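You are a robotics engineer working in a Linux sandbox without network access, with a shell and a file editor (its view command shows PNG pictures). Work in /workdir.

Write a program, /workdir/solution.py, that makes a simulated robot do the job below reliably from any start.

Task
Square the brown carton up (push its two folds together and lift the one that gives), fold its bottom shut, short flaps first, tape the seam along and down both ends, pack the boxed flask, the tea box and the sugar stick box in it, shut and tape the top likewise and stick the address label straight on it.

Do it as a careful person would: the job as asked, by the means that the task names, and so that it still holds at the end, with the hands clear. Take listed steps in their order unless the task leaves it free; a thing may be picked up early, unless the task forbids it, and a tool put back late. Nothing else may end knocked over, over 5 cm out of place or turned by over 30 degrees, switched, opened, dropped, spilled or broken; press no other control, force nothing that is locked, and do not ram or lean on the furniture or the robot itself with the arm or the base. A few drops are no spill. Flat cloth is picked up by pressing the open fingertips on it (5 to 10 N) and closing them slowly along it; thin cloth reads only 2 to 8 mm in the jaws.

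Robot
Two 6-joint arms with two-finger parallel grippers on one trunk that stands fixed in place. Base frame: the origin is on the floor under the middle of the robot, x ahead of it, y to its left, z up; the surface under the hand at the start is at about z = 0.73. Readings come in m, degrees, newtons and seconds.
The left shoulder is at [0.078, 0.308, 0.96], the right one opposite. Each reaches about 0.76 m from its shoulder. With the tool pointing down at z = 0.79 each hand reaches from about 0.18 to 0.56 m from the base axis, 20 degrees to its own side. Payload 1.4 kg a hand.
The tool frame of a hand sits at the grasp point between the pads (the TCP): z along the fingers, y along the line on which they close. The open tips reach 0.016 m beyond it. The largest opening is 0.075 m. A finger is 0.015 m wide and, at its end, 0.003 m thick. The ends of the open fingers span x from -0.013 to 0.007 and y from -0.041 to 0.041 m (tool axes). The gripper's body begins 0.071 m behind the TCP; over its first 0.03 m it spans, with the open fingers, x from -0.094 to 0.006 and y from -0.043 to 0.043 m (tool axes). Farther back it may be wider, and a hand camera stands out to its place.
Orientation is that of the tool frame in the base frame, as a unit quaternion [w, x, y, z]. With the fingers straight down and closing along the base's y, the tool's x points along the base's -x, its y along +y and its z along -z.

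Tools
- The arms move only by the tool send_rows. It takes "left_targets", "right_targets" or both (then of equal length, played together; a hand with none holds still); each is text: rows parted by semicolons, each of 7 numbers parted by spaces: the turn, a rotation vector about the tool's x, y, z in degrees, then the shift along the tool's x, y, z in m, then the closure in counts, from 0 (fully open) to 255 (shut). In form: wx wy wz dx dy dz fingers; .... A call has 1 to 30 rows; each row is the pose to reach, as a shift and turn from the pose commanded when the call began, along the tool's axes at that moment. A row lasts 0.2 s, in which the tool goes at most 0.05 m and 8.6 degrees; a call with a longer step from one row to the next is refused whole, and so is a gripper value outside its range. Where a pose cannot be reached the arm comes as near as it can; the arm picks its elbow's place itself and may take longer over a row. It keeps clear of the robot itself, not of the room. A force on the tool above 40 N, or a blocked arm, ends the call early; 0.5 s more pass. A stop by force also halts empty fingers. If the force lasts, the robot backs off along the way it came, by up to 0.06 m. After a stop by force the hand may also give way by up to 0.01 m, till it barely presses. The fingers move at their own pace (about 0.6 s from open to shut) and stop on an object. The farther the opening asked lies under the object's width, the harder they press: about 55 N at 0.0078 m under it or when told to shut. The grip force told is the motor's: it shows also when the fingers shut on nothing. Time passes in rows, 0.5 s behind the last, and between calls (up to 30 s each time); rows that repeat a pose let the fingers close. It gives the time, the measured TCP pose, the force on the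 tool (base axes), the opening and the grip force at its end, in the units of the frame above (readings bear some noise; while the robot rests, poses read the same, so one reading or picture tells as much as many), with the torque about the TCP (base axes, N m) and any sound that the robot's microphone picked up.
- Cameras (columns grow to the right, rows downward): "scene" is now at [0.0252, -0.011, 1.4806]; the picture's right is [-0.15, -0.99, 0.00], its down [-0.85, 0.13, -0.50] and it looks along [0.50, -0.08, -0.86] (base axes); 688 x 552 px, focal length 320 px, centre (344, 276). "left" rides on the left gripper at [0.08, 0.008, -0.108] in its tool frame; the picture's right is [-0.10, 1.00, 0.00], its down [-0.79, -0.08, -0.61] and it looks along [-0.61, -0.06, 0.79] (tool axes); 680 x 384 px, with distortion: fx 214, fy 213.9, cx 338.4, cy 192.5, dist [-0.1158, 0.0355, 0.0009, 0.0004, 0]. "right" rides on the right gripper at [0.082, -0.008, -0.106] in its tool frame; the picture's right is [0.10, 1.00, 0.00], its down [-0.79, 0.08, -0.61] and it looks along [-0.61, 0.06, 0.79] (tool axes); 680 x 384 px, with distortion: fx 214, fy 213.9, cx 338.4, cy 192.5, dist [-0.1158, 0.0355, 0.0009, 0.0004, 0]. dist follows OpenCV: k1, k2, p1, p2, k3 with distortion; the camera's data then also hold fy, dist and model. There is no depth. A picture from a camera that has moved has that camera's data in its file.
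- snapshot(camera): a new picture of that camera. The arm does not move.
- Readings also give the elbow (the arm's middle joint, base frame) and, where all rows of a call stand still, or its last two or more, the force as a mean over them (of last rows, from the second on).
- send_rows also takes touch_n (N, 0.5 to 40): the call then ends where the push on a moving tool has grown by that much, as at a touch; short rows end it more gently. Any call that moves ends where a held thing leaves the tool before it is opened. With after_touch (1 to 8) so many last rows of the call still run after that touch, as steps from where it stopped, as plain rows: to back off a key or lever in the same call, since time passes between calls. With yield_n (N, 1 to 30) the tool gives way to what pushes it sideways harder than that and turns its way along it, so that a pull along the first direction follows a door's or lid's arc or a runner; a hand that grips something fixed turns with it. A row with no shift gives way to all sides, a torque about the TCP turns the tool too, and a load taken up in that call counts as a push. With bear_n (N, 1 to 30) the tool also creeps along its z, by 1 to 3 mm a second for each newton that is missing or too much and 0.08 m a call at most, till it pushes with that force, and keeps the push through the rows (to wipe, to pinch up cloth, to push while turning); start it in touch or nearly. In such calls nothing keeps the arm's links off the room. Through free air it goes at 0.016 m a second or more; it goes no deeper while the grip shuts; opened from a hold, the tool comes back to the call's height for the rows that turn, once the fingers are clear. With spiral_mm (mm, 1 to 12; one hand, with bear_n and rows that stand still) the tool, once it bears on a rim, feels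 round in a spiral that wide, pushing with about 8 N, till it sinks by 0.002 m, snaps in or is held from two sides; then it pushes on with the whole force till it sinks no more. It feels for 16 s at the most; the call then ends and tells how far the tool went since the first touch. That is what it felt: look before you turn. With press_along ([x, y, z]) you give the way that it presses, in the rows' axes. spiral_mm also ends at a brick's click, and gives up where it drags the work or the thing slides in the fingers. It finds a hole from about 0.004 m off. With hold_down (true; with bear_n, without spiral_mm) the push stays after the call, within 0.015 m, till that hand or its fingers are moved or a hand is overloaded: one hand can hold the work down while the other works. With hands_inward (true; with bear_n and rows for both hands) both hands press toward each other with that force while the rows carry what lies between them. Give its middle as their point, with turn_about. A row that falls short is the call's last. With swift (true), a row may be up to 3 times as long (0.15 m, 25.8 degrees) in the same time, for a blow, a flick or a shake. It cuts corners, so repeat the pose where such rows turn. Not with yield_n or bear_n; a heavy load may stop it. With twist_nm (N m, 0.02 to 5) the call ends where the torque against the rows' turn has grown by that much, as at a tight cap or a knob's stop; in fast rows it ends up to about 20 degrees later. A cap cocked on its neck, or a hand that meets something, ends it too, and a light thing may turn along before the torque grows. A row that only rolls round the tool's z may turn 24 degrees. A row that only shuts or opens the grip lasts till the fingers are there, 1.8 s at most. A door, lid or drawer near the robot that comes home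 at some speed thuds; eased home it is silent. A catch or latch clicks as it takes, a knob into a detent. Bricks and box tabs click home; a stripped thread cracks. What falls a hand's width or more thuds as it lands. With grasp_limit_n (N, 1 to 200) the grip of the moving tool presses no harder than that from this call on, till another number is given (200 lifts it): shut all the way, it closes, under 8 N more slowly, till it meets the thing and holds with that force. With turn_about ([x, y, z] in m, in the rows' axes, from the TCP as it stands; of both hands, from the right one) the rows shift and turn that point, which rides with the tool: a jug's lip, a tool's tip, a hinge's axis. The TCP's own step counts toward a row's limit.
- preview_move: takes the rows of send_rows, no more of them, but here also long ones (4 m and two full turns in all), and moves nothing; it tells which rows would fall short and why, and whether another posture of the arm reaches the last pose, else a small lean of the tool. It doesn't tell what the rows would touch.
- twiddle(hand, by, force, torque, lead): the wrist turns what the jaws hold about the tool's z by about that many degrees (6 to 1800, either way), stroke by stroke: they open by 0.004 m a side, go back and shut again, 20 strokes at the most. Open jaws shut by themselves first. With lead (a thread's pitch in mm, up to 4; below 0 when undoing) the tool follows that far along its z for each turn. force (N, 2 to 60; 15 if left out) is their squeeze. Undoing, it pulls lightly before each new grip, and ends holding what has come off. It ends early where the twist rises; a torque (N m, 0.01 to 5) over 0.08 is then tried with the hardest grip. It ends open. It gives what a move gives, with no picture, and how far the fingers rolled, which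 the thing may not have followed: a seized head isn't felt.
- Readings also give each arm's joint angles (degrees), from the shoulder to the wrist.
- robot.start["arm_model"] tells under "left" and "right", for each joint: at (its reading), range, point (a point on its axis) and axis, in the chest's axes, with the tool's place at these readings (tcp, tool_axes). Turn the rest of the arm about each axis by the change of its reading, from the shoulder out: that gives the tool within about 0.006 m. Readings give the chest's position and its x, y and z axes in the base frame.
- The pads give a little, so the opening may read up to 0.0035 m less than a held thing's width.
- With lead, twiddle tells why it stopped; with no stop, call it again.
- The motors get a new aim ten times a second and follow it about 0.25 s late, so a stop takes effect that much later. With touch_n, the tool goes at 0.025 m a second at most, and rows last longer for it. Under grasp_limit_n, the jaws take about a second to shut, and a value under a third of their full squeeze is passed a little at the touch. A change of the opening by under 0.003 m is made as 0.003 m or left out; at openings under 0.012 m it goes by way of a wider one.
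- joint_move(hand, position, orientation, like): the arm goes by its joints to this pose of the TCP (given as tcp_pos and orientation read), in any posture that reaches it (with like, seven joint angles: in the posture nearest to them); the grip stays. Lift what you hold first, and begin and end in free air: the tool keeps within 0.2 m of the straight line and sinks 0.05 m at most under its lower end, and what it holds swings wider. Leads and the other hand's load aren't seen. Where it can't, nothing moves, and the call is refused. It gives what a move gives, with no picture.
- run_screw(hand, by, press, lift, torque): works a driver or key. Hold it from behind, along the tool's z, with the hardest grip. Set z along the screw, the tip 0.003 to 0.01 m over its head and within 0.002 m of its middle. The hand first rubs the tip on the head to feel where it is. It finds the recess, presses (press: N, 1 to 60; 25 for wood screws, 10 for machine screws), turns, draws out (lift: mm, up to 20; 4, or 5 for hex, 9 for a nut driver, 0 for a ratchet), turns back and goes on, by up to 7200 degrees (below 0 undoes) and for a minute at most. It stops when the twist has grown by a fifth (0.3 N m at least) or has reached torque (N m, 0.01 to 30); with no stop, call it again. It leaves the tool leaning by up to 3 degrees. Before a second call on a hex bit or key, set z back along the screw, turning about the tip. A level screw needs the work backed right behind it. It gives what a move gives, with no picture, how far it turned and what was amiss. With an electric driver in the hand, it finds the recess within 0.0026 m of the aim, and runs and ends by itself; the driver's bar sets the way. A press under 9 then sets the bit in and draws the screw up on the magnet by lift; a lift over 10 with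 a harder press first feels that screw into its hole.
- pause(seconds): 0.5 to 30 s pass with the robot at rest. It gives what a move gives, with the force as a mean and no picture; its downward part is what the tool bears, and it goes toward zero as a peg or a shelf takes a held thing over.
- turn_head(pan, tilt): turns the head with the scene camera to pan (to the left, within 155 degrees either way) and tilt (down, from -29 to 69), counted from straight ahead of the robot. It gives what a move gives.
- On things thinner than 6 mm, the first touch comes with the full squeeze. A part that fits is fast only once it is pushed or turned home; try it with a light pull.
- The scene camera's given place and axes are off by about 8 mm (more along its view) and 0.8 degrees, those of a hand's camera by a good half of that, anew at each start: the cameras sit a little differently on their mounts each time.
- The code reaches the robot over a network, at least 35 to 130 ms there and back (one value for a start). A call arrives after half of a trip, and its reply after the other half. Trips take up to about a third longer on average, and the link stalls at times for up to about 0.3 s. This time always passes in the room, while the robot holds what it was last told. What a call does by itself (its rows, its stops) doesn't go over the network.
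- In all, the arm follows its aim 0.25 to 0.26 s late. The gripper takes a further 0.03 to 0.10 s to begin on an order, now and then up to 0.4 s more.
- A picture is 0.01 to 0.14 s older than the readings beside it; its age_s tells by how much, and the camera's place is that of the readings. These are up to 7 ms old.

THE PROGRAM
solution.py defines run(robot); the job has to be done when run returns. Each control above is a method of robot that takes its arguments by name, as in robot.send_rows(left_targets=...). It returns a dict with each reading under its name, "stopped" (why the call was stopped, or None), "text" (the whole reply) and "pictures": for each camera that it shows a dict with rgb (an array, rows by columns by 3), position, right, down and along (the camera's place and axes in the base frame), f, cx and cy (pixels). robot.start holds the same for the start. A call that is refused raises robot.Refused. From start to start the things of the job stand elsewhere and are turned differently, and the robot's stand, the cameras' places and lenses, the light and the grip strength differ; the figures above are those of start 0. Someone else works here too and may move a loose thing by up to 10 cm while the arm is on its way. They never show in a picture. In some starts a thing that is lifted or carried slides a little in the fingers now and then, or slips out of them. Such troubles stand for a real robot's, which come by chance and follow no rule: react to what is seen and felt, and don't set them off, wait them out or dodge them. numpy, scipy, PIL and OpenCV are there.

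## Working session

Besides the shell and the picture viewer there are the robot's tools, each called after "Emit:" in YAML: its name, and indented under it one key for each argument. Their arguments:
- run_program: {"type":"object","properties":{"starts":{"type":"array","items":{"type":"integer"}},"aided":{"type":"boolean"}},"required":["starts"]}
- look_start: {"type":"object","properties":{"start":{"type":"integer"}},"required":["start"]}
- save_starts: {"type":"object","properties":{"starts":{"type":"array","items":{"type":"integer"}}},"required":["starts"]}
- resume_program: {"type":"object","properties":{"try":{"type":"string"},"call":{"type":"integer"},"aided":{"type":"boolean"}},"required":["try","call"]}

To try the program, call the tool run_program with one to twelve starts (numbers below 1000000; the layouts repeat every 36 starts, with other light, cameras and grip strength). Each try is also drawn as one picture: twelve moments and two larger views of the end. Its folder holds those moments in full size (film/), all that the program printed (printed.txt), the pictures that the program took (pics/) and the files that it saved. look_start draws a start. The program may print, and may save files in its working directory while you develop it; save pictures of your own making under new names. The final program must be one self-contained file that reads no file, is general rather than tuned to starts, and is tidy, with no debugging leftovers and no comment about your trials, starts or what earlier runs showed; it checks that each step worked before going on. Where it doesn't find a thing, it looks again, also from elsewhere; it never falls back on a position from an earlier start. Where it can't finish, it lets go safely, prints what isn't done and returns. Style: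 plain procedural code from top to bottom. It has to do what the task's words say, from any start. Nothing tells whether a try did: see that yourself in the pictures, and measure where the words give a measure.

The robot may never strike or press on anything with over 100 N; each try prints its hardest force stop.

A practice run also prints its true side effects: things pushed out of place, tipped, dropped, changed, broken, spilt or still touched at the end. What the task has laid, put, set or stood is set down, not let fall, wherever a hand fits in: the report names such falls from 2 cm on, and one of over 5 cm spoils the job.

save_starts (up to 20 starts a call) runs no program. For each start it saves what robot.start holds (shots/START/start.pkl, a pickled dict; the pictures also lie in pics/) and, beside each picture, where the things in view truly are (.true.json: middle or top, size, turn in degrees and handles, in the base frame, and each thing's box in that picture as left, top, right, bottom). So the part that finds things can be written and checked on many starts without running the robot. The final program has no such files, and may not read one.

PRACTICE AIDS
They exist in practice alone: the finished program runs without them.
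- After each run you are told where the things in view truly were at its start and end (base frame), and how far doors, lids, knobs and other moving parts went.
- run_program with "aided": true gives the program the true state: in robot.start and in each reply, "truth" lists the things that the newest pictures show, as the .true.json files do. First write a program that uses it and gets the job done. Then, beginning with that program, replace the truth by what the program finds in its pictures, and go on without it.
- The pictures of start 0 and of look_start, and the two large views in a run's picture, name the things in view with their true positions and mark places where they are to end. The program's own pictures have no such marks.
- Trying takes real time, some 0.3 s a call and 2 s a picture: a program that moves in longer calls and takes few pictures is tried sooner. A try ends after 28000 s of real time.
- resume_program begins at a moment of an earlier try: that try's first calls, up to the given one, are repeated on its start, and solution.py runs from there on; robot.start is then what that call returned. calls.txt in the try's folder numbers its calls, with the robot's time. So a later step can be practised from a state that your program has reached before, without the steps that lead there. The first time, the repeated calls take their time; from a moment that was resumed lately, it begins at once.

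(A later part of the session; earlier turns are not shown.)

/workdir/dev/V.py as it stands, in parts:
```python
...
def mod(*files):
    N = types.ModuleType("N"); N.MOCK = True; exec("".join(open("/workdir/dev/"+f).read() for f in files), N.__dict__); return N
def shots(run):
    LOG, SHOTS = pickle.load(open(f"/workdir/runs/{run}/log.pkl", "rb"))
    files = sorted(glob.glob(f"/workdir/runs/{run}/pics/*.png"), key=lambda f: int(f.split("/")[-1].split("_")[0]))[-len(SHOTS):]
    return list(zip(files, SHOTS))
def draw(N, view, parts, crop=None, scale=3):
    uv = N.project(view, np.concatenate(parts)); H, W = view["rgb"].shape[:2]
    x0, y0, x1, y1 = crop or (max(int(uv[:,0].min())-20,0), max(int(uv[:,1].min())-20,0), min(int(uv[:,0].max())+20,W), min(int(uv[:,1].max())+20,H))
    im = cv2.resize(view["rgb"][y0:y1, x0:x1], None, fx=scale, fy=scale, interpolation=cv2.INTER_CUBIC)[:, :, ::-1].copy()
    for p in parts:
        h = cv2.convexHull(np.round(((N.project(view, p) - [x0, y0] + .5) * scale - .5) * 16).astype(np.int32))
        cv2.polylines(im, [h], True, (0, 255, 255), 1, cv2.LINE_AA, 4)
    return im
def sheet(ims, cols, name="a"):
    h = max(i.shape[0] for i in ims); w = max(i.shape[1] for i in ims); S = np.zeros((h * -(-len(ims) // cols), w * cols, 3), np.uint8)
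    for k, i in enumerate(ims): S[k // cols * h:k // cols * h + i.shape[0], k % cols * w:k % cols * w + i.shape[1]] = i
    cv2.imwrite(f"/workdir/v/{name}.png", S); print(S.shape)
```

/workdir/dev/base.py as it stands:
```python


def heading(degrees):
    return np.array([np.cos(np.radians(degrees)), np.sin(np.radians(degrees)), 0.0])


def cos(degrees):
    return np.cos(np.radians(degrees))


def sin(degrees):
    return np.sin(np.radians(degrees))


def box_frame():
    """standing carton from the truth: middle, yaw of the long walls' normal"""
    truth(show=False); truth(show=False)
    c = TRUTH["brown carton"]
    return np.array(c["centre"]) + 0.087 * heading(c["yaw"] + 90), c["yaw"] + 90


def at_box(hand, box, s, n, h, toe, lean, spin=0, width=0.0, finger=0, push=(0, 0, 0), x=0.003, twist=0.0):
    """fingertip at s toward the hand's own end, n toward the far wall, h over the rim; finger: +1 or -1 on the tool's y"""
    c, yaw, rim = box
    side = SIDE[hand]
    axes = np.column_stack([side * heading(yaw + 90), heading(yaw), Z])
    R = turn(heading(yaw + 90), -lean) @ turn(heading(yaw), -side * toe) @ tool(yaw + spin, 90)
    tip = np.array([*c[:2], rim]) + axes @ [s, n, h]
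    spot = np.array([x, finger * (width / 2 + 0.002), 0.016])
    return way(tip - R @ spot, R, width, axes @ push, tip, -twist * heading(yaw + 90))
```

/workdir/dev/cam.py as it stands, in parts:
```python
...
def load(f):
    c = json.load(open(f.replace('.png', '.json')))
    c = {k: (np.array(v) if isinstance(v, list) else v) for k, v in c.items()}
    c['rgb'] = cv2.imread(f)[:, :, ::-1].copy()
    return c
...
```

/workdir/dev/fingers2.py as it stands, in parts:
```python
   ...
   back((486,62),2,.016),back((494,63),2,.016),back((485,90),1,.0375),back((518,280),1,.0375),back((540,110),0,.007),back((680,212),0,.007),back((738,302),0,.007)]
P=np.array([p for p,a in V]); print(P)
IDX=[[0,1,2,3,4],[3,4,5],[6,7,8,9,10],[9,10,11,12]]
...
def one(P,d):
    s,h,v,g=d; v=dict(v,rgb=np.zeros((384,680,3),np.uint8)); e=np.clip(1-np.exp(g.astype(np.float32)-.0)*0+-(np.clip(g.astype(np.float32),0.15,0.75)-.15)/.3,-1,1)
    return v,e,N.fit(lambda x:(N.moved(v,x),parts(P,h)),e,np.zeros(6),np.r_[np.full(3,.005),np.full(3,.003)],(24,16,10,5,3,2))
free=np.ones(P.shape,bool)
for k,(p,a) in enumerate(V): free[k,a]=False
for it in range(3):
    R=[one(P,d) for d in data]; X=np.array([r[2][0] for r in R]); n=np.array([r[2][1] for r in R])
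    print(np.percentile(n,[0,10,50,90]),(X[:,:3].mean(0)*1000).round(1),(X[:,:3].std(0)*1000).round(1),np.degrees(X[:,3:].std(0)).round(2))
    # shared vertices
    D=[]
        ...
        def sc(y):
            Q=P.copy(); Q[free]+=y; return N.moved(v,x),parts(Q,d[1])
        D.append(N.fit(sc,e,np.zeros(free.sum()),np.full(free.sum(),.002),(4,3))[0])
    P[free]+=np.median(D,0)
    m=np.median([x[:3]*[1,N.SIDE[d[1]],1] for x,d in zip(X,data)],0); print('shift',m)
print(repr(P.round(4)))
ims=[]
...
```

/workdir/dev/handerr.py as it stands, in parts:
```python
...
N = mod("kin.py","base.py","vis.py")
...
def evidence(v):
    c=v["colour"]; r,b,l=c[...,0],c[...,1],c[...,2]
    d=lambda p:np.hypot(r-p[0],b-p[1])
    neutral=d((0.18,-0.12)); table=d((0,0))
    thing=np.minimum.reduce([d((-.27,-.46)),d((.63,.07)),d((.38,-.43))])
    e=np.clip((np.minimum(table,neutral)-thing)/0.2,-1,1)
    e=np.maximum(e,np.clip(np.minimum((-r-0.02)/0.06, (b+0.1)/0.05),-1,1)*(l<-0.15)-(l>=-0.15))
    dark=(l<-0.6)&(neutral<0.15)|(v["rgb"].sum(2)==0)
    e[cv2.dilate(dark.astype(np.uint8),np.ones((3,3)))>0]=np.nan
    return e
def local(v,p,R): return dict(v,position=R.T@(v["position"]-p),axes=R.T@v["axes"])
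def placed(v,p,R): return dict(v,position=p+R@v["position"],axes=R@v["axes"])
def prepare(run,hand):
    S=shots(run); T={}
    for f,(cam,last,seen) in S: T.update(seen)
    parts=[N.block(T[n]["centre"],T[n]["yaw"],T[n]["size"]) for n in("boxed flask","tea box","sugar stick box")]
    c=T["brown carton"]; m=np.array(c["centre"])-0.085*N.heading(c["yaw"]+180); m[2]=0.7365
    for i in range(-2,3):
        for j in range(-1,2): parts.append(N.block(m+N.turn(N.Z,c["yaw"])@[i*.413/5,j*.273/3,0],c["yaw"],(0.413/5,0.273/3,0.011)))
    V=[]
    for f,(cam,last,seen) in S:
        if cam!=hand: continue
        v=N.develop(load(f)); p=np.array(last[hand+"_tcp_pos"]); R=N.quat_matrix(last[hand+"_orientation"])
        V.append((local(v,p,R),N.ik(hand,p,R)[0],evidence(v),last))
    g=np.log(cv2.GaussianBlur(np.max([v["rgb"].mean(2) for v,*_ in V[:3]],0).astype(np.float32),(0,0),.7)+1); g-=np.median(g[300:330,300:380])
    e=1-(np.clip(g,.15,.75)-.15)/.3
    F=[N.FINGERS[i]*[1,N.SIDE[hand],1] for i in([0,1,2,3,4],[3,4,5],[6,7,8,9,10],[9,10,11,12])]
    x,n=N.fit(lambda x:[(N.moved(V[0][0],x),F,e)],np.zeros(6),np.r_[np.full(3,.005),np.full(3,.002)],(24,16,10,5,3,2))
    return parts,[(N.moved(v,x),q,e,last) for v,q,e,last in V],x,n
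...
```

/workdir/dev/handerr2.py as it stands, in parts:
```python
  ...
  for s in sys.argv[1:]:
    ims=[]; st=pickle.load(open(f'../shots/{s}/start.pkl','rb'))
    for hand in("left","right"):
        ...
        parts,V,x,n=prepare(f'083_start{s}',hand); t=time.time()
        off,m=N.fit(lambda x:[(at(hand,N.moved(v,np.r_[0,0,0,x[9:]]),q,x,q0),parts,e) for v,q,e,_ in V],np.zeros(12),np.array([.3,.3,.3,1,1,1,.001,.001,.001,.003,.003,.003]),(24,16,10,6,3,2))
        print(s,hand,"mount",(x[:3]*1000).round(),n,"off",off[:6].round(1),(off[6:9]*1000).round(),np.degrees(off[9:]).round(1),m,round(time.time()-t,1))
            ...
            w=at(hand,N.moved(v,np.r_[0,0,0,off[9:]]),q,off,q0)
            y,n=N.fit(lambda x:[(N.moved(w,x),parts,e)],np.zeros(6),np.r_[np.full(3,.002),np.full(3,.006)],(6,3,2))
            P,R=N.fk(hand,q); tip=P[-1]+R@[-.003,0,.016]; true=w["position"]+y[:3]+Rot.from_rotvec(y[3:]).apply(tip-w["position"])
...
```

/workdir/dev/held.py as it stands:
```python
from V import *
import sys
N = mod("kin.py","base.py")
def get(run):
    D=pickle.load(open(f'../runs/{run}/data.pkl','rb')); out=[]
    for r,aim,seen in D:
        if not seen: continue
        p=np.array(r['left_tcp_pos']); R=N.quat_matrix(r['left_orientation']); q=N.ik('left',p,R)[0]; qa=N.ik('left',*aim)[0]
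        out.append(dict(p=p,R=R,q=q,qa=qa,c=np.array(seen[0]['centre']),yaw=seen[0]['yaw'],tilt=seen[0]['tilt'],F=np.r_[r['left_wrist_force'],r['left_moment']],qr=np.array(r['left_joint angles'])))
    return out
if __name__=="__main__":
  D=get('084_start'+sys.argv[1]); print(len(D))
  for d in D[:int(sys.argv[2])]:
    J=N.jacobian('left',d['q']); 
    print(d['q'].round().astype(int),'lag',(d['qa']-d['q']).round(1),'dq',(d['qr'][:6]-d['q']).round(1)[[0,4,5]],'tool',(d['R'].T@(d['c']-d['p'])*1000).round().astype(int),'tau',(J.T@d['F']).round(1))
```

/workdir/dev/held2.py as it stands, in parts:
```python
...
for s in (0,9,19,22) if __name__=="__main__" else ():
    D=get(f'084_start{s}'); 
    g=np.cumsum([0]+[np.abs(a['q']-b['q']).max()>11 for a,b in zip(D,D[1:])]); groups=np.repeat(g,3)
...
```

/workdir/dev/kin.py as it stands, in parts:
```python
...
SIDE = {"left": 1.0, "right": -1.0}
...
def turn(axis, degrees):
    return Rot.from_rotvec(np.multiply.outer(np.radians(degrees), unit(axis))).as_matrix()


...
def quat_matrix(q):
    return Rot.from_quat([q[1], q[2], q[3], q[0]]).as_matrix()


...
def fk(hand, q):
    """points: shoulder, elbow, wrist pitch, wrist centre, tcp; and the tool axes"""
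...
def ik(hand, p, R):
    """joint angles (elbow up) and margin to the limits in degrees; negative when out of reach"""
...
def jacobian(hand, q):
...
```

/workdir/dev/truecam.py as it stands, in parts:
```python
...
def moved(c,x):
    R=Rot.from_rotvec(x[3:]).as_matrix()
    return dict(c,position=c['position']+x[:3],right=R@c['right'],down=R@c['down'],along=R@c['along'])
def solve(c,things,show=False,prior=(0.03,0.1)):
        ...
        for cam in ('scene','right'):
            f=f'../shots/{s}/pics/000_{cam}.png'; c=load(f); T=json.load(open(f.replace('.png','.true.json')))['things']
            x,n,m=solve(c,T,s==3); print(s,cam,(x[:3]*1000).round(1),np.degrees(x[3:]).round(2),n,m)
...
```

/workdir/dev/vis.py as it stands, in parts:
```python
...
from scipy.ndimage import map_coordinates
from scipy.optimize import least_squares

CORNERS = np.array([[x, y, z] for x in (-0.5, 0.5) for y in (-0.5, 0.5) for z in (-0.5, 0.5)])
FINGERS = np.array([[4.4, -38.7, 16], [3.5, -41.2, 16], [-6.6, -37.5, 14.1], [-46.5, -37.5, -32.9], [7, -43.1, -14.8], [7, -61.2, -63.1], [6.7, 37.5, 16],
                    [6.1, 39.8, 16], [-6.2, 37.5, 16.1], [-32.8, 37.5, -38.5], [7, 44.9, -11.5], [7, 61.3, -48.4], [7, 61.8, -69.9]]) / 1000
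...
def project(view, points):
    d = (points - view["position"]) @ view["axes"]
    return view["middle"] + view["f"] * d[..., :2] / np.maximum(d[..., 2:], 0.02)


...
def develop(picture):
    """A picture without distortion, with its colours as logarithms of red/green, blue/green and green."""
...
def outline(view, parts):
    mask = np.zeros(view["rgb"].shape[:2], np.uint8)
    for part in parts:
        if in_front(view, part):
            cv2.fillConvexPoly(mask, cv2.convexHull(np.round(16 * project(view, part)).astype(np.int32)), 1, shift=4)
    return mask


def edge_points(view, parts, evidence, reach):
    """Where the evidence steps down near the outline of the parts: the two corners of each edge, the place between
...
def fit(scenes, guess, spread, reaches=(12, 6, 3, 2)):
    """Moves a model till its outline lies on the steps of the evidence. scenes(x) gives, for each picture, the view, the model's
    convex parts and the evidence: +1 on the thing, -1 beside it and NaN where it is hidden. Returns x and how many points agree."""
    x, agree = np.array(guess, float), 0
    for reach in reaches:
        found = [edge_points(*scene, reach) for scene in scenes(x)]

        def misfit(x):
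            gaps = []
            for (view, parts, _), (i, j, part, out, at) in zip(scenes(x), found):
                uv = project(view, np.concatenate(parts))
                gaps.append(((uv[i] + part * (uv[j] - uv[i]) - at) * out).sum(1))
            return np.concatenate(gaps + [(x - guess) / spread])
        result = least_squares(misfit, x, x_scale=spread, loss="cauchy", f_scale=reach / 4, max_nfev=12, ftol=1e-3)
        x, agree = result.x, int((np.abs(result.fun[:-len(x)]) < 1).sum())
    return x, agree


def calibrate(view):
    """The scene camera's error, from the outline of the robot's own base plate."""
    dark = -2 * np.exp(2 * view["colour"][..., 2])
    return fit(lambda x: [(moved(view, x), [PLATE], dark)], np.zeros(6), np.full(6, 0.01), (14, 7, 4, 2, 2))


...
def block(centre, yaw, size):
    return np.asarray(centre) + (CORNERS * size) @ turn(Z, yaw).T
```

View /workdir/v/h9.png

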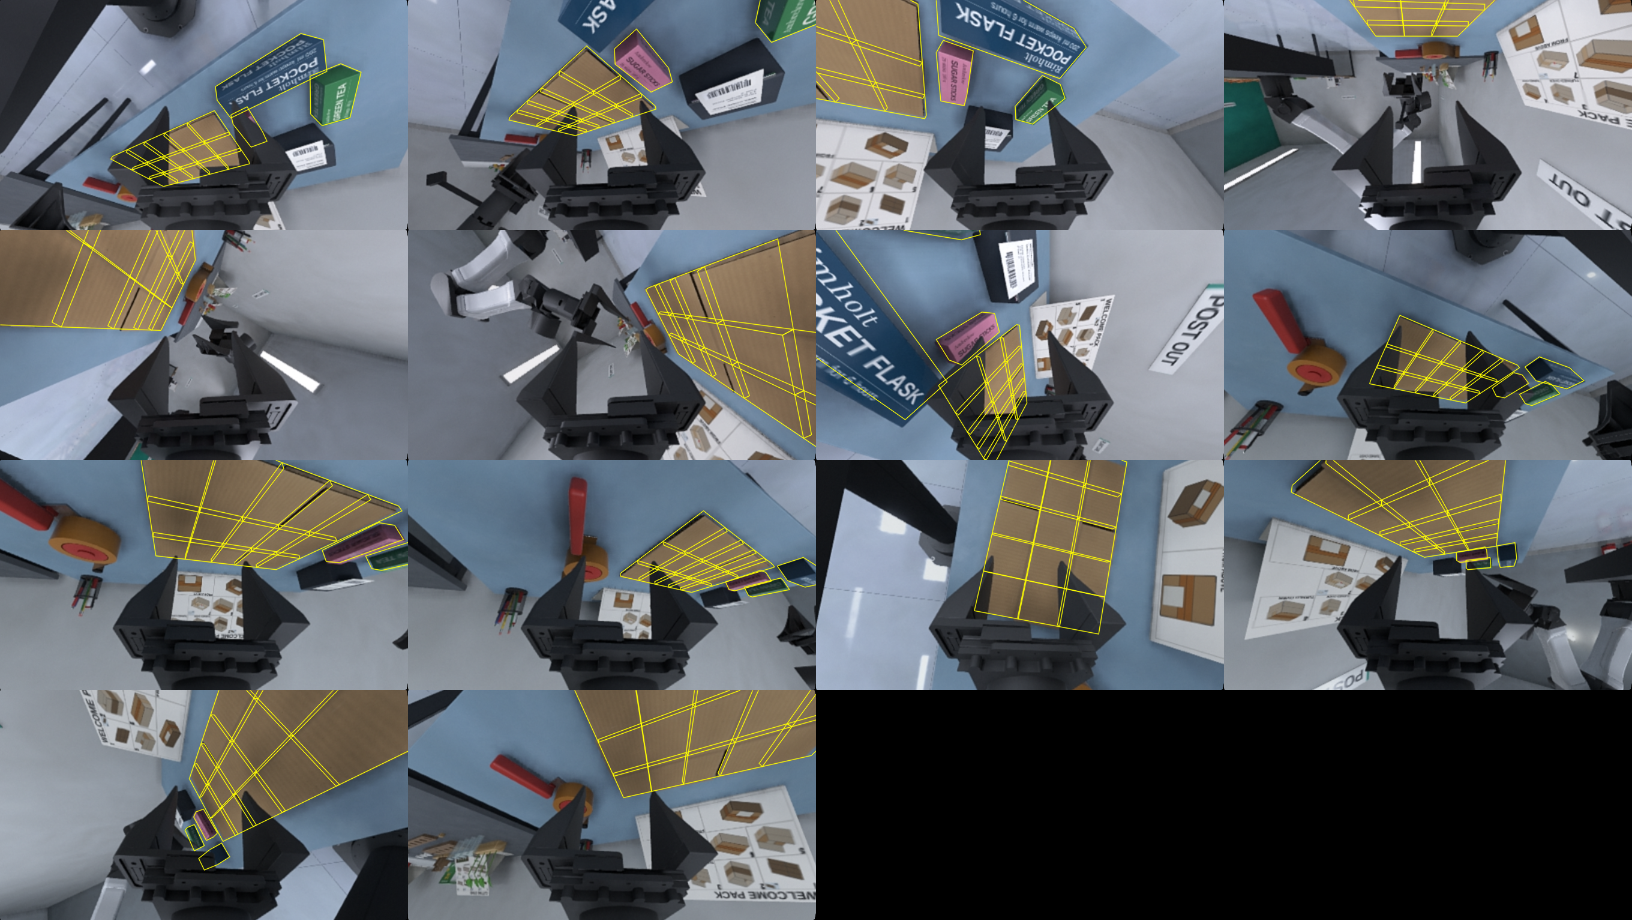

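```bash
cd /workdir/dev; cat > starterr.py <<'E'
from handerr import *
import truecam
rows=[]
for s in range(36):
    st=pickle.load(open(f'../shots/{s}/start.pkl','rb'))
    for hand in("left","right"):
        f=f'../shots/{s}/pics/000_{hand}.png'; c=load(f); T=json.load(open(f.replace('.png','.true.json')))['things']
        x,n,m=truecam.solve(c,T,prior=(0.02,0.1))
        v=N.develop(c); p=np.array(st[hand+"_tcp_pos"]); R=N.quat_matrix(st[hand+"_orientation"]); lv=local(v,p,R)
        g=np.log(cv2.GaussianBlur(v["rgb"].mean(2).astype(np.float32),(0,0),.7)+1); g-=np.median(g[300:330,300:380]); e=1-(np.clip(g,.15,.75)-.15)/.3
        F=[N.FINGERS[i]*[1,N.SIDE[hand],1] for i in([0,1,2,3,4],[3,4,5],[6,7,8,9,10],[9,10,11,12])]
        y,k=N.fit(lambda x:[(N.moved(lv,x),F,e)],np.zeros(6),np.r_[np.full(3,.005),np.full(3,.002)],(24,16,10,5,3,2))
        mv=N.moved(lv,y); tip=np.array([0,0,.016]); incam=(tip-mv["position"])@mv["axes"]
        tv=N.moved(v,x); err=tv["position"]+tv["axes"]@incam-(p+R@tip)
        q=N.ik(hand,p,R)[0]; J=N.jacobian(hand,q)
        d=np.degrees(np.linalg.solve(J[3:,3:],x[3:]))
        rows.append((s,hand=="left",n,m,*err*1000,*d,*np.degrees(y[3:]),*p,*q))
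A=np.array(rows); np.save('/tmp/starterr.npy',A)
for h in(1,0):
    B=A[(A[:,1]==h)&(A[:,2]>=12)&(A[:,2]>.6*A[:,3])]; print(h,len(B),'err',B[:,4:7].mean(0).round(1),B[:,4:7].std(0).round(1),'d456',B[:,7:10].mean(0).round(1),B[:,7:10].std(0).round(1))
    print(np.linalg.lstsq(np.c_[B[:,7:10],np.ones(len(B))],B[:,4:7],rcond=None)[0].T.round(1)); print(B[:,13:].mean(0).round(2),B[:,13:].std(0).round(2))
print(A[np.isin(A[:,0],(0,3,9,19,22,27))][:,:13].round(1))
E
python starterr.py
```

```text
1 26 err [-0.4  1.4  0.1] [2.4 6.7 9.1] d456 [-0.4 -0.3  0.5] [2.4 2.3 1.8]
[[-0.2 -0.5 -0.3 -0.5]
 [-1.1 -1.2 -1.   1. ]
 [ 0.1  2.3  0.4  0.8]]
[ 0.3   0.35  0.97 -9.66  9.39 95.89 74.5  90.41 -9.6 ] [ 0.02  0.14  0.02 24.5   6.46  7.03  4.26  0.48 24.37]
0 15 err [-1.1 -1.1  0.5] [3.7 3.6 3.5] d456 [-0.5  0.3  0.1] [2.3 1.1 1.6]
[[ 0.2 -0.4  0.2 -0.9]
 [-1.1  0.7 -0.  -1.9]
 [ 0.4  1.1 -0.8  0.4]]
[ 0.31 -0.19  0.98 20.35 11.54 91.34 77.18 89.73 20.39] [0.02 0.05 0.02 9.81 4.13 5.35 4.81 0.11 9.78]
[[ 0.   1.  17.  20.   2.8  4.1  0.1 -2.3 -0.1 -2.2  1.5  0.  -1. ]
 [ 0.   0.  14.  20.   2.5 -3.3  1.1 -1.9  1.9 -1.8 -0.  -0.   2. ]
 [ 3.   1.  17.  20.   0.3 -8.3  9.   2.7 -0.7  2.3  0.9 -0.  -1.9]
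 [ 3.   0.  11.  12.   1.3 -5.4 -7.3 -0.6  0.3 -3.  -0.6  0.   1.9]
 [ 9.   1.  17.  20.  -4.2  2.8  1.   2.8 -0.8  0.4  1.1 -0.  -0.9]
 [ 9.   0.  12.  20.   1.  -7.9 -1.6  1.9 -2.   1.1 -1.  -0.8  1.8]
 [19.   1.  17.  24.  -0.8 -0.6 -9.4  0.2 -0.8  0.2  1.1 -0.2 -1.6]
 [19.   0.  13.  20.  -4.3  1.   0.3  1.6  1.2  0.3 -0.6  0.   1.5]
 [22.   1.   9.  16.  -5.7  4.1 10.7 -1.6  1.8 -5.8  0.9  0.5 -1.7]
 [22.   0.  12.  16.   1.1 -5.1 -2.2  0.2  0.7 -0.9 -1.4 -0.1  1.5]
 [27.   1.  13.  16.  -0.3 -8.4 -3.7  3.8 -1.6  2.1  1.   0.3 -1.7]
 [27.   0.  12.  12.   3.2  2.2  3.5 -1.7  0.8  1.3 -0.5  0.   1.9]]
```

```bash
cd /workdir/dev; python - <<'E'
from V import *
S=shots('083_start9'); R=[f for f,x in S if x[0]=='right']; L=[f for f,x in S if x[0]=='left']
sheet([cv2.resize(cv2.imread(f)[:260],None,fx=1.2,fy=1.2) for f in (R[2],R[4],L[5],L[2])],2)
T={}
for f,(cam,last,seen) in S: T.update(seen)
N = mod("kin.py","base.py")
c=T['brown carton']; print(c)
for n,t in T.items():
    if 'flap' in n or 'wall' in n: print(n,(N.turn(N.Z,c['yaw']+90).T@(np.array(t['centre'])-c['centre'])).round(4),t.get('size'),t.get('yaw'),t.get('tilt'),t.get('foot_top_z'))
E
```

```text
(624, 1632, 3)
{'name': 'brown carton', 'centre': [0.531, -0.06, 0.732], 'size': [0.24, 0.101, 0.004], 'yaw': -95.0, 'tilt': 0, 'foot_top_z': [0.73, 0.733]}
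back bottom flap [-0.0946 -0.1689  0.01  ] None None None None
left bottom flap [-0.0895  0.0363  0.007 ] None None None None
front bottom flap [-0.0934  0.0009  0.    ] None None None None
back wall [-0.0012 -0.1698  0.01  ] None None None None
left wall [0.0009 0.0352 0.007 ] None None None None
back top flap [ 0.0932 -0.1705  0.01  ] None None None None
left top flap [0.0903 0.035  0.007 ] None None None None
front top flap [ 0.0944 -0.0008  0.    ] None None None None
right bottom flap [-0.0906 -0.2037  0.003 ] None None None None
right wall [-0.0011 -0.2049  0.003 ] None None None None
right top flap [ 0.0892 -0.205   0.003 ] None None None None
```

View /workdir/v/a.png

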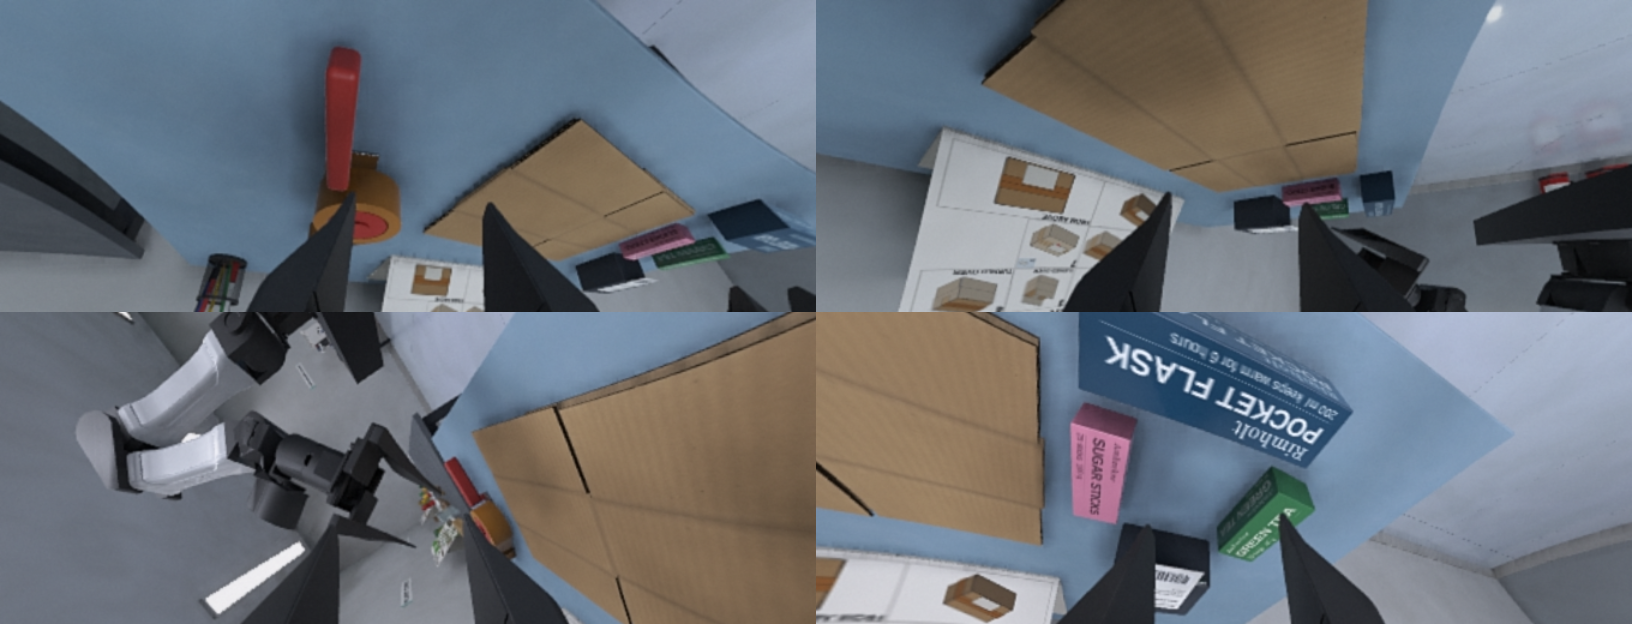

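```bash
cd /workdir/dev; python - <<'E'
src=open('vis.py').read()
a=src.index("    x, agree = np.array(guess, float), 0\n    for reach in reaches:\n        found"); b=src.index("def calibrate")
new='''    x, spread = np.array(guess, float), np.array(spread, float)
    for reach in reaches:
        found = [edge_points(*scene, reach) for scene in scenes(x)]

        def misfit(x):
            gaps = []
            for (view, parts, _), (i, j, part, out, at) in zip(scenes(x), found):
                uv = project(view, np.concatenate(parts))
                gaps.append(((uv[i] + part * (uv[j] - uv[i]) - at) * out).sum(1))
            return np.concatenate(gaps)
        gaps, step = misfit(x), np.zeros(len(x))
        slopes = np.column_stack([(misfit(x + 0.01 * change) - gaps) / 0.01 for change in np.diag(spread)])
        for scale in (1, 0.5, 0.25, 0.25, 0.25):
            weights = 1 / (1 + ((gaps + slopes @ step) / (scale * reach)) ** 2) / max(reach, 3) ** 2
            step = -np.linalg.solve(slopes.T * weights @ slopes + np.eye(len(x)), slopes.T * weights @ gaps + (x - guess) / spread)
        x = x + step * spread
    return x, int((np.abs(gaps + slopes @ step) < 1).sum())


'''
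src=src[:a]+new+src[b:]
src=src.replace("from scipy.optimize import least_squares\n","")
open('vis.py','w').write(src)
s=open('fingers2.py').read()
s=s.replace("lambda x:(N.moved(v,x),parts(P,h)),e,np.zeros(6),np.r_[np.full(3,.005),np.full(3,.003)]","lambda x:[(N.moved(v,x),parts(P,h),e)],np.zeros(6),np.r_[np.full(3,.005),np.full(3,.002)]")
s=s.replace("return N.moved(v,x),parts(Q,d[1])","return [(N.moved(v,x-MEAN*SG[d[1]]),parts(Q,d[1]),e)]").replace("N.fit(sc,e,np.zeros(free.sum()),np.full(free.sum(),.002),(4,3))","N.fit(sc,np.zeros(free.sum()),np.full(free.sum(),.01),(6,4,3))")
s=s.replace("    # shared vertices","    SG=dict(left=np.ones(6),right=np.array([1,-1,1,-1,1,-1])); MEAN=np.mean([x*SG[d[1]] for x,d in zip(X,data)],0); print('mean',MEAN[:3]*1000,np.degrees(MEAN[3:]))").replace("range(3)","range(5)")
s=s.replace("    m=np.median([x[:3]*[1,N.SIDE[d[1]],1] for x,d in zip(X,data)],0); print('shift',m)\n","").replace("print(repr(P.round(4)))","print((P*1000).round(1).tolist())").replace("; print(P)","")
open('fingers2.py','w').write(s)
E
python fingers2.py
```

```text
[ 87.  106.2 126.5 162.8] [ 0.3 -0.7  0. ] [3.8 3.5 3.3] [0.02 0.   0.02]
mean [0.3301 1.6139 0.0269] [ 0.023   0.0008 -0.0147]
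[163.  185.1 200.5 220.9] [ 0.1 -0.7 -0.2] [3.8 3.1 4. ] [0.02 0.01 0.01]
mean [ 0.0826  0.0191 -0.2447] [ 0.0152 -0.0003 -0.007 ]
[168.  186.1 201.5 224.8] [ 0.1 -0.7 -0.2] [3.8 3.1 4.1] [0.02 0.01 0.01]
mean [ 0.0603 -0.0145 -0.1999] [ 0.0021 -0.     -0.0012]
[169.  186.2 205.  234. ] [ 0.  -0.7 -0.1] [3.9 3.1 4.4] [0.02 0.01 0.01]
mean [ 0.0227 -0.0078 -0.1159] [-0.0016  0.0003  0.    ]
[168.  187.1 207.  232. ] [ 0.  -0.7 -0. ] [3.9 3.1 4.4] [0.02 0.01 0.01]
mean [ 0.0083  0.0037 -0.0494] [-0.0016  0.0012 -0.0003]
[[5.6, -38.3, 16.0], [4.2, -41.2, 16.0], [-6.1, -37.5, 13.6], [-39.5, -37.5, -32.6], [7.0, -43.9, -12.8], [7.0, -64.1, -61.7], [5.0, 37.7, 16.0], [4.8, 40.1, 16.0], [-7.4, 37.5, 14.9], [-39.7, 37.5, -36.0], [7.0, 43.9, -13.2], [7.0, 59.4, -50.5], [7.0, 59.5, -70.0]]
(560, 1638, 3)
```

```bash
cd /workdir/dev; python - <<'E'
import re
s=open('vis.py').read()
a=s.index("FINGERS ="); b=s.index("PLATE =")
s=s[:a]+'''FINGERS = np.array([[5.6, -38.3, 16], [4.2, -41.2, 16], [-6.1, -37.5, 13.6], [-39.5, -37.5, -32.6], [7, -43.9, -12.8], [7, -64.1, -61.7], [5, 37.7, 16],
                    [4.8, 40.1, 16], [-7.4, 37.5, 14.9], [-39.7, 37.5, -36], [7, 43.9, -13.2], [7, 59.4, -50.5], [7, 59.5, -70]]) / 1000
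'''+s[b:]
open('vis.py','w').write(s)
s=open('handerr.py').read()
s=s.replace('''    for i in range(-2,3):
        for j in range(-1,2): parts.append(N.block(m+N.turn(N.Z,c["yaw"])@[i*.413/5,j*.273/3,0],c["yaw"],(0.413/5,0.273/3,0.011)))''','''    vs=np.array([.118,.035,-.05,-.13,-.21,-.288]); zs=np.interp(vs,[-.05,.118],[.7435,.7355]); us=np.linspace(-.1365,.1365,4)
    for i in range(5):
        for j in range(3): parts.append(np.array([[*(np.array(c["centre"])+N.turn(N.Z,c["yaw"]+90)@[u,vs[k],0])[:2],zs[k]] for u in us[j:j+2] for k in(i,i+1)]))''')
s=s.replace('''    dark=(l<-0.6)&(neutral<0.15)|(v["rgb"].sum(2)==0)
''','''    e[(l<-0.8)&(b<0)&(r>-.1)]=-1
    dark=(l<-0.6)&(neutral<0.15)|(v["rgb"].sum(2)==0)
    dark=cv2.morphologyEx(dark.astype(np.uint8),cv2.MORPH_OPEN,np.ones((7,7)))
''')
open('handerr.py','w').write(s)
s=open('handerr2.py').read()
s=s.replace("np.array([.3,.3,.3,1,1,1,.001,.001,.001,.003,.003,.003])","np.array([.7,.7,.7,2.5,2.5,2.5,.002,.002,.002,.005,.005,.005])").replace("np.r_[np.full(3,.002),np.full(3,.006)]","np.r_[np.full(3,.005),np.full(3,.02)]")
open('handerr2.py','w').write(s)
E
python handerr2.py 0 3 9 19 27
```

```text
0 left mount [ 3. -3. -2.] 217 off [ 0.3 -0.6  0.6 -2.3  0.6 -1.3] [-1.  4. -1.] [ 0.7 -0.3  0.3] 1176 0.5
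      351[-1,0,2] 267[-1,0,2] 213[-1,-1,1] 0[0,0,0] 295[-1,2,1] 272[-2,3,-1] 274[-2,1,4]
0 right mount [-3. -0. -8.] 165 off [ 0.1 -0.2  1.4 -2.7  1.6 -1.3] [ 1. -1.  2.] [-0.1 -0.3  0. ] 1334 0.6
      347[-2,0,1] 334[-4,-3,-1] 349[-3,1,0] 197[1,-1,1] 321[-3,-6,1] 193[-2,-1,4] 221[-1,2,2]
(920, 1632, 3)
3 left mount [ 1.  2. -8.] 189 off [-0.8  0.2  0.5  2.1 -1.2  1.6] [-1. -4. -0.] [ 0.3 -0.   0.1] 1047 0.5
      452[2,1,2] 274[-1,2,1] 294[0,-1,0] 0[0,0,0] 163[-1,-5,0] 148[0,1,2] 96[0,2,-1]
3 right mount [ 3. -3. -2.] 215 off [ 0.5  0.   0.4 -0.3  0.4 -2.7] [ 1. -3.  3.] [ 0.1 -0.1 -0.2] 1174 0.5
      357[-2,1,0] 304[-2,-3,-1] 282[-2,2,0] 222[0,-2,2] 307[-3,-6,2] 194[-3,-2,5] 208[0,1,-1]
(920, 1632, 3)
9 left mount [5. 5. 0.] 219 off [-0.8 -0.3  1.5  2.7 -1.4 -0.1] [0. 5. 2.] [ 0.2 -0.2  0.2] 1039 0.5
      315[0,1,-2] 275[-1,2,0] 224[-1,-2,2] 0[0,0,0] 123[-2,1,0] 230[-1,1,-2] 157[3,-2,-3]
9 right mount [-3. -9. -2.] 195 off [-0.9  0.2  0.1  2.4 -2.4  0.6] [ 2. -6.  3.] [-0.3 -0.3 -0.1] 1223 0.5
      200[-1,-4,0] 344[4,-4,-2] 253[0,-1,-1] 156[0,-1,1] 236[-1,1,-2] 265[-1,-2,0] 175[0,0,1]
(920, 1632, 3)
19 left mount [-3.  2. -3.] 217 off [0.1 0.4 0.2 0.3 0.8 0.1] [0. 5. 0.] [ 0.1 -0.1 -0.1] 1242 0.5
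      318[-2,-1,2] 300[-3,2,2] 167[-3,-5,3] 120[2,1,3] 252[-2,5,2] 263[-4,1,-1] 256[-1,0,1]
19 right mount [-7.  4.  9.] 256 off [-0.6  0.1  1.8  0.8  0.6 -0.5] [ 3. -3.  2.] [-0.1  0.1  0.1] 1563 0.6
      391[-2,2,0] 332[-2,-2,0] 391[-1,1,1] 195[0,0,7] 332[-2,-4,1] 219[-2,0,2] 242[-2,3,3]
(920, 1632, 3)
27 left mount [ 2. -1. -6.] 196 off [-0.2 -0.1  0.2  4.  -0.2  1.5] [-0. -4.  2.] [0.4 0.  0.2] 1185 0.5
      373[0,0,0] 292[-2,0,0] 232[-1,-5,0] 128[2,1,0] 140[0,3,-1] 131[0,1,2] 175[-1,0,-1]
27 right mount [ -0.  -4. -10.] 166 off [ 0.3  0.4 -0.1 -2.3  0.6  1.7] [1. 2. 2.] [ 0.1 -0.2  0.1] 1502 0.5
      297[0,1,0] 315[2,-1,-1] 338[-1,2,-2] 154[0,0,2] 314[-1,-3,0] 214[-1,1,2] 227[-2,2,2]
(920, 1632, 3)
```

```bash
cd /workdir/dev; cat > held4.py <<'E'
from held import *
CAL={0:([0.3,-0.6,0.6,-2.3,0.6,-1.3],[-1,4,-1]),9:([-0.8,-0.3,1.5,2.7,-1.4,-0.1],[0,5,2]),19:([0.1,0.4,0.2,0.3,0.8,0.1],[0,5,0])}
for s,(d,base) in CAL.items():
    D=get(f'084_start{s}'); st=pickle.load(open(f'../shots/{s}/start.pkl','rb'))
    q0=N.ik('left',np.array(st['left_tcp_pos']),N.quat_matrix(st['left_orientation']))[0]
    g=np.cumsum([0]+[np.abs(a['q']-b['q']).max()>11 for a,b in zip(D,D[1:])]); first=[list(g).index(k) for k in range(14)]
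    for use in(0,1):
        E=[]
        for x in [D[i] for i in first]:
            dd=np.array(d)*use
            P,R=N.fk('left',np.array([x['q']+dd,q0+dd,q0,x['q']])); p=x['p']+P[-1][0]-P[-1][3]-P[-1][1]+P[-1][2]+np.array(base)*use/1000
            E.append(R[0].T@(x['c']-p)*1000)
        E=np.array(E); print(s,use,E.mean(0).round(1),E.std(0).round(1),'y',E[:,1].round().astype(int),'x',E[:,0].round().astype(int),'z',E[:,2].round().astype(int))
E
python held4.py
```

```text
0 0 [-1.3  0.2 14.7] [3.1 4.4 3.3] y [ 2  6  7 -6  4  1 -1 -1  5 -3 -6 -5 -5  4] x [-2 -2 -3  2 -3  1 -7 -5 -3  5  1  2  2 -5] z [ 6 17 17 16 15 21 15 13 12 14 14 13 14 19]
0 1 [ 1.4 -0.6 19.7] [1.6 1.4 2.1] y [ 1  1  1 -2  1  0 -1 -2  1 -2 -3 -3 -2  1] x [ 0  2  2  4 -1  1 -1  0  0  4  2  2  3  2] z [13 19 21 22 20 21 20 20 20 18 19 20 20 22]
9 0 [ 7.9 -0.3 17.4] [3.8 7.9 3.4] y [ -4  -8 -13  14  -6  -2  -1  -2  -7   7  10   9   7  -8] x [ 7  8  9  9  4  3 15 13  6  3  7  7  5 14] z [22 13 16 21 18 11 18 20 22 16 19 21 16 12]
9 1 [ 1.  -0.7 10.8] [1.9 1.4 1.4] y [ 1 -1 -1 -2  1  2 -1 -4  0  0 -1 -2 -1 -2] x [-1  0  1  4 -1  1  1 -1 -3  3  2  4  2  2] z [13 12 11 12 10 10 10 11 13  8 10 10 10 11]
19 0 [ 2.4  0.3 17.1] [1.5 3.  2.3] y [ 0 -2 -5  6 -2 -1  0 -1 -2  3  4  4  3 -3] x [1 3 3 2 1 2 5 4 3 1 2 0 2 5] z [11 13 19 19 18 17 18 17 16 19 19 18 18 18]
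19 1 [-1.1 -1.3 16. ] [3.5 1.7 2.4] y [ 0  3  1 -2  0 -2 -3 -4  0 -1 -3 -2 -3  0] x [-6 -3 -2  1 -5 -4 -2 -3 -4  6  2  2  4 -2] z [10 12 19 17 16 18 18 15 15 16 17 15 16 19]
```

```bash
cd /workdir
python -c "
import cv2
print(cv2.imread('v/top0.png').shape)"
```

```text
(1458, 1230, 3)
```

View /workdir/v/top0.png

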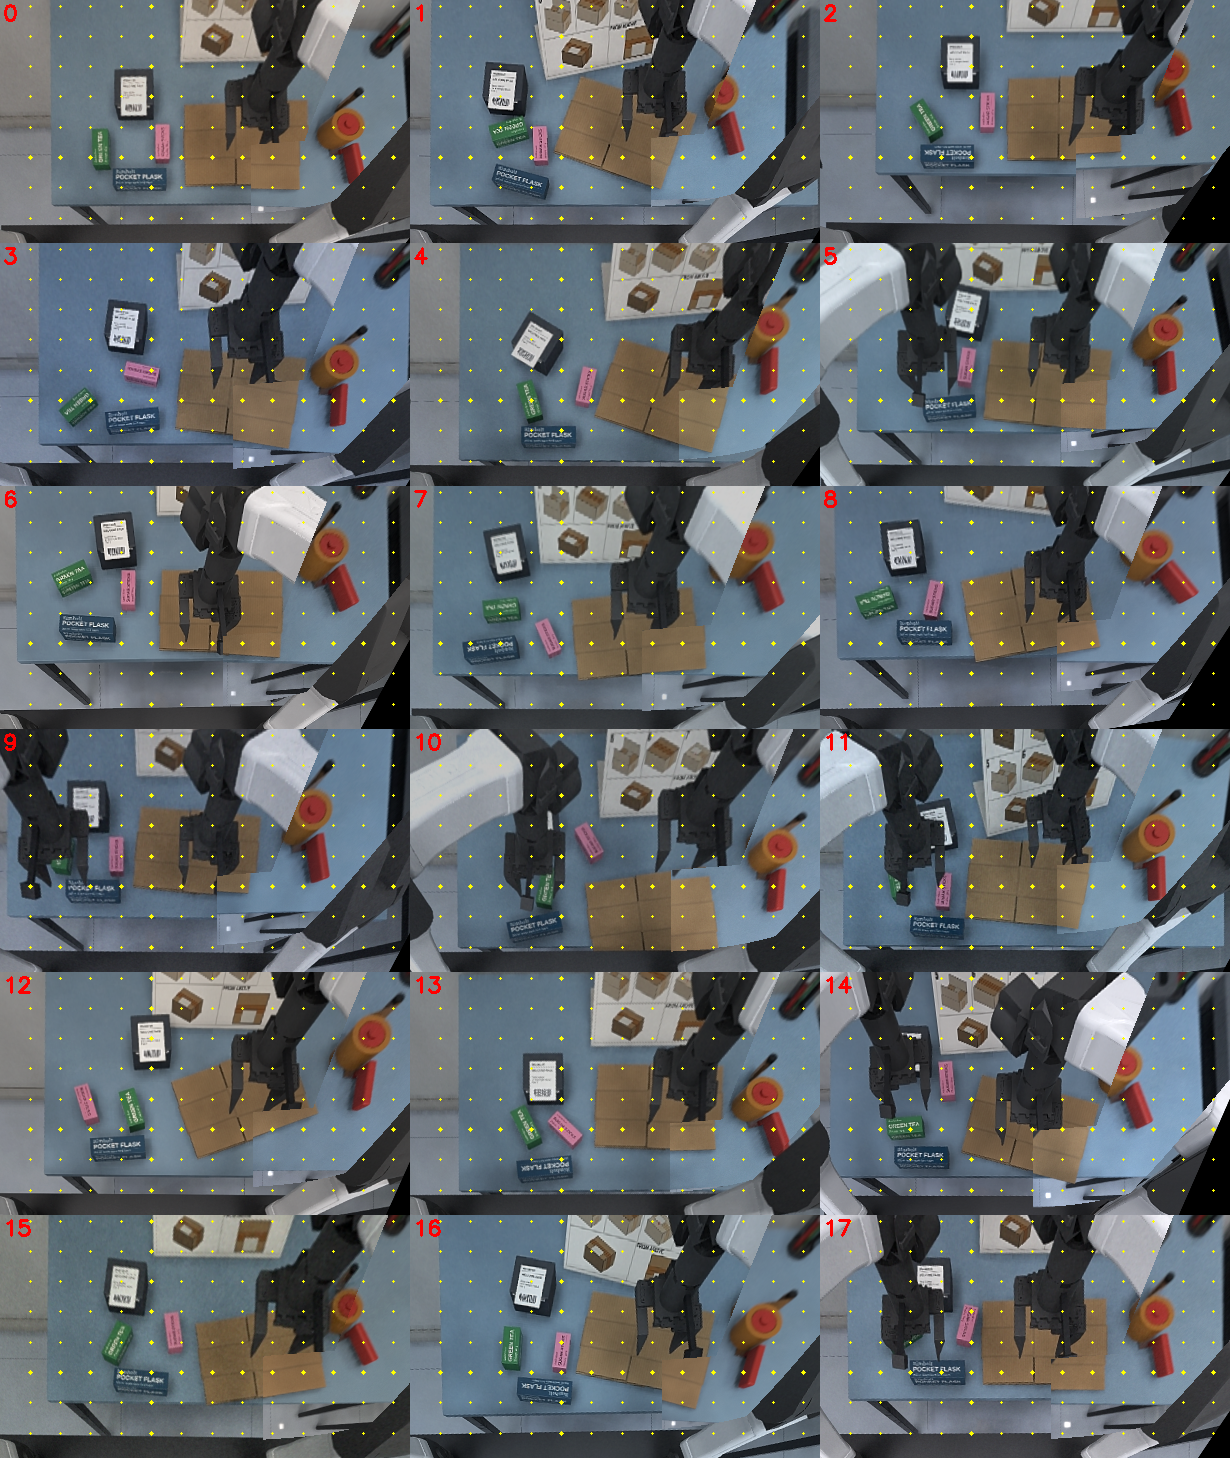

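```bash
cd /workdir/dev; python - <<'E'
from V import *
N = mod("kin.py","base.py","vis.py")
ims=[]
for run in('083_start3','083_start19'):
    S=shots(run); T={}
    for f,(cam,last,seen) in S: T.update(seen)
    v=N.develop(load(S[1][0])); x,n=N.calibrate(v); v=N.moved(v,x); print(n,v['f'],{k:(T[k]['centre'],T[k]['yaw'],T[k]['size']) for k in T if k in('leaflet','label feeder','address label','red tape gun')})
    G=T['red tape gun']; R=N.turn(N.Z,G['yaw']); c=np.array(G['centre'])
    ring=np.array([[.033+.055*N.cos(a),.0075+.055*N.sin(a),z] for a in range(0,360,20) for z in(-.024,.024)])
    parts=[c+ring@R.T,N.block(c+R@[-.09,-.018,0],G['yaw'],(.126,.022,.03)),N.block(T['label feeder']['centre'],T['label feeder']['yaw'],T['label feeder']['size']),N.block(T['address label']['centre'],T['address label']['yaw'],(.076,.114,0))]
    ims.append(draw(N,v,parts,(130,60,630,370),1.6))
sheet(ims,2)
import collections
C=collections.Counter()
for s in range(36):
    for c in('scene','left','right'):
        for t in json.load(open(f'../shots/{s}/pics/000_{c}.true.json'))['things']:
            C[t['name']]+=1
            if t['name']=='leaflet' and s<3: print(s,t)
print({k:v for k,v in C.items() if 'carton' not in k})
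E
```

```text
160 276.4 {'address label': ([0.587, 0.097, 0.805], -98.0, [0.076, 0.114, 0.0]), 'red tape gun': ([0.496, -0.6, 0.759], -1.0, [0.307, 0.125, 0.058]), 'label feeder': ([0.613, 0.094, 0.767], -98.0, [0.12, 0.118, 0.075]), 'leaflet': ([0.811, -0.284, 0.863], -87.0, [0.42, 0.193, 0.265])}
131 297.0 {'address label': ([0.581, -0.009, 0.805], -71.0, [0.076, 0.114, 0.0]), 'red tape gun': ([0.524, -0.675, 0.759], 1.0, [0.307, 0.125, 0.058]), 'label feeder': ([0.605, -0.001, 0.767], -71.0, [0.12, 0.118, 0.075]), 'leaflet': ([0.847, -0.335, 0.863], -94.0, [0.42, 0.193, 0.265])}
(496, 1600, 3)
{'boxed flask': 108, 'tea box': 108, 'sugar stick box': 108, 'address label': 108, 'label feeder': 45, 'leaflet': 3, 'red tape gun': 3}
```

View /workdir/v/a.png

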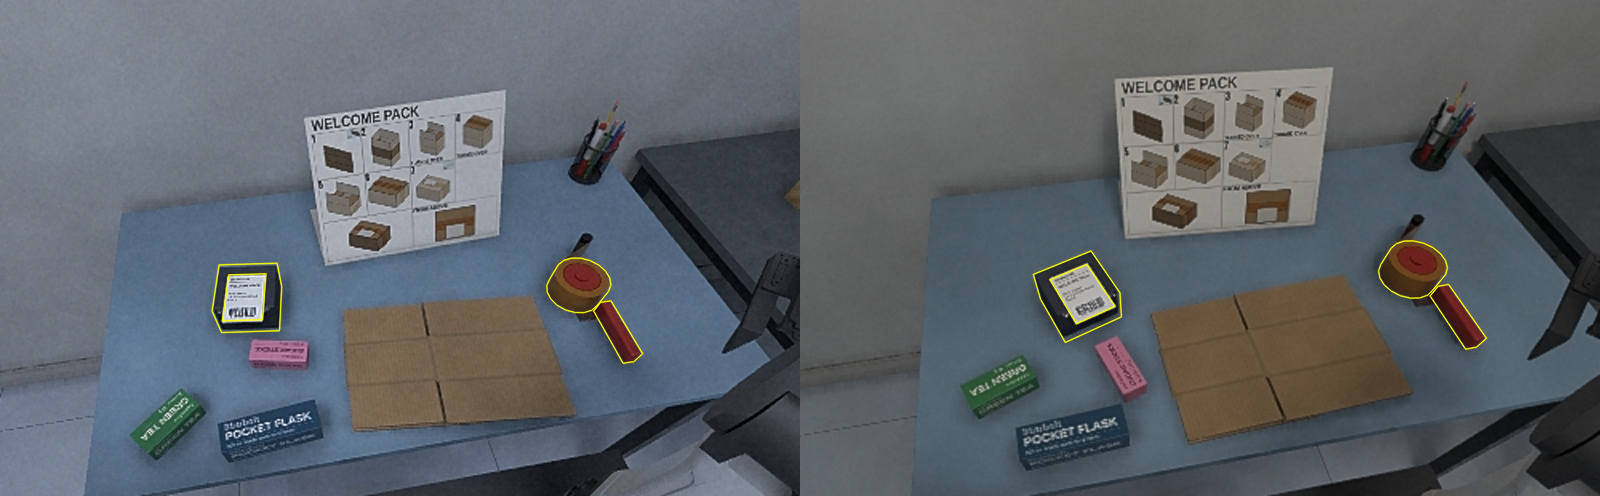

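```bash
cd /workdir/dev; python - <<'E'
from V import *
N = mod("kin.py","base.py","vis.py")
np.set_printoptions(precision=2)
for run in('083_start0','083_start3','083_start9','083_start19','083_start27','084_start22'):
    S=shots(run); T={}
    for f,(cam,last,seen) in S[:2]: T.update(seen)
    v=N.develop(load(S[1][0])); x,n=N.calibrate(v); v=N.moved(v,x)
    def st(name,parts,er=3,ring=False):
        m=N.outline(v,parts); m=(cv2.dilate(m,np.ones((9,9)))-cv2.dilate(m,np.ones((4,4))) if ring else cv2.erode(m,np.ones((er,er))))>0
        c=v['colour'][m]; return '%s %s %s %s'%(name,*np.percentile(c,[10,50,90],axis=0))
    G=T['red tape gun']; R=N.turn(N.Z,G['yaw']); c=np.array(G['centre'])
    B=lambda n:N.block(T[n]['centre'],T[n]['yaw'],T[n]['size'])
    L=T['leaflet']; Lq=np.array(L['centre'])+np.array([[-.21,-.0965,-.133],[.21,-.0965,-.133],[.21,0,.132],[-.21,0,.132]])@N.turn(N.Z,L['yaw']).T
    out=[st('handle',[N.block(c+R@[-.09,-.018,0],G['yaw'],(.126,.022,.03))]),st('roll',[c+np.array([[.033+.055*N.cos(a),.0075+.055*N.sin(a),z] for a in range(0,360,20) for z in(-.024,.024)])@R.T]),
         st('flask',[B('boxed flask')]),st('shadow',[B('boxed flask')],ring=True),st('feeder',[B('label feeder')]),st('label',[B('address label')]),st('leaf',[Lq])]
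    print(run,v['rgb'][300:340,200:240].mean((0,1)).round()); print('   '+'\n   '.join(out if run in('083_start0','083_start19') else out[2:4]+out[6:]))
E
```

```text
Traceback (most recent call last):
  File "<stdin>", line 13, in <module>
KeyError: 'leaflet'
```

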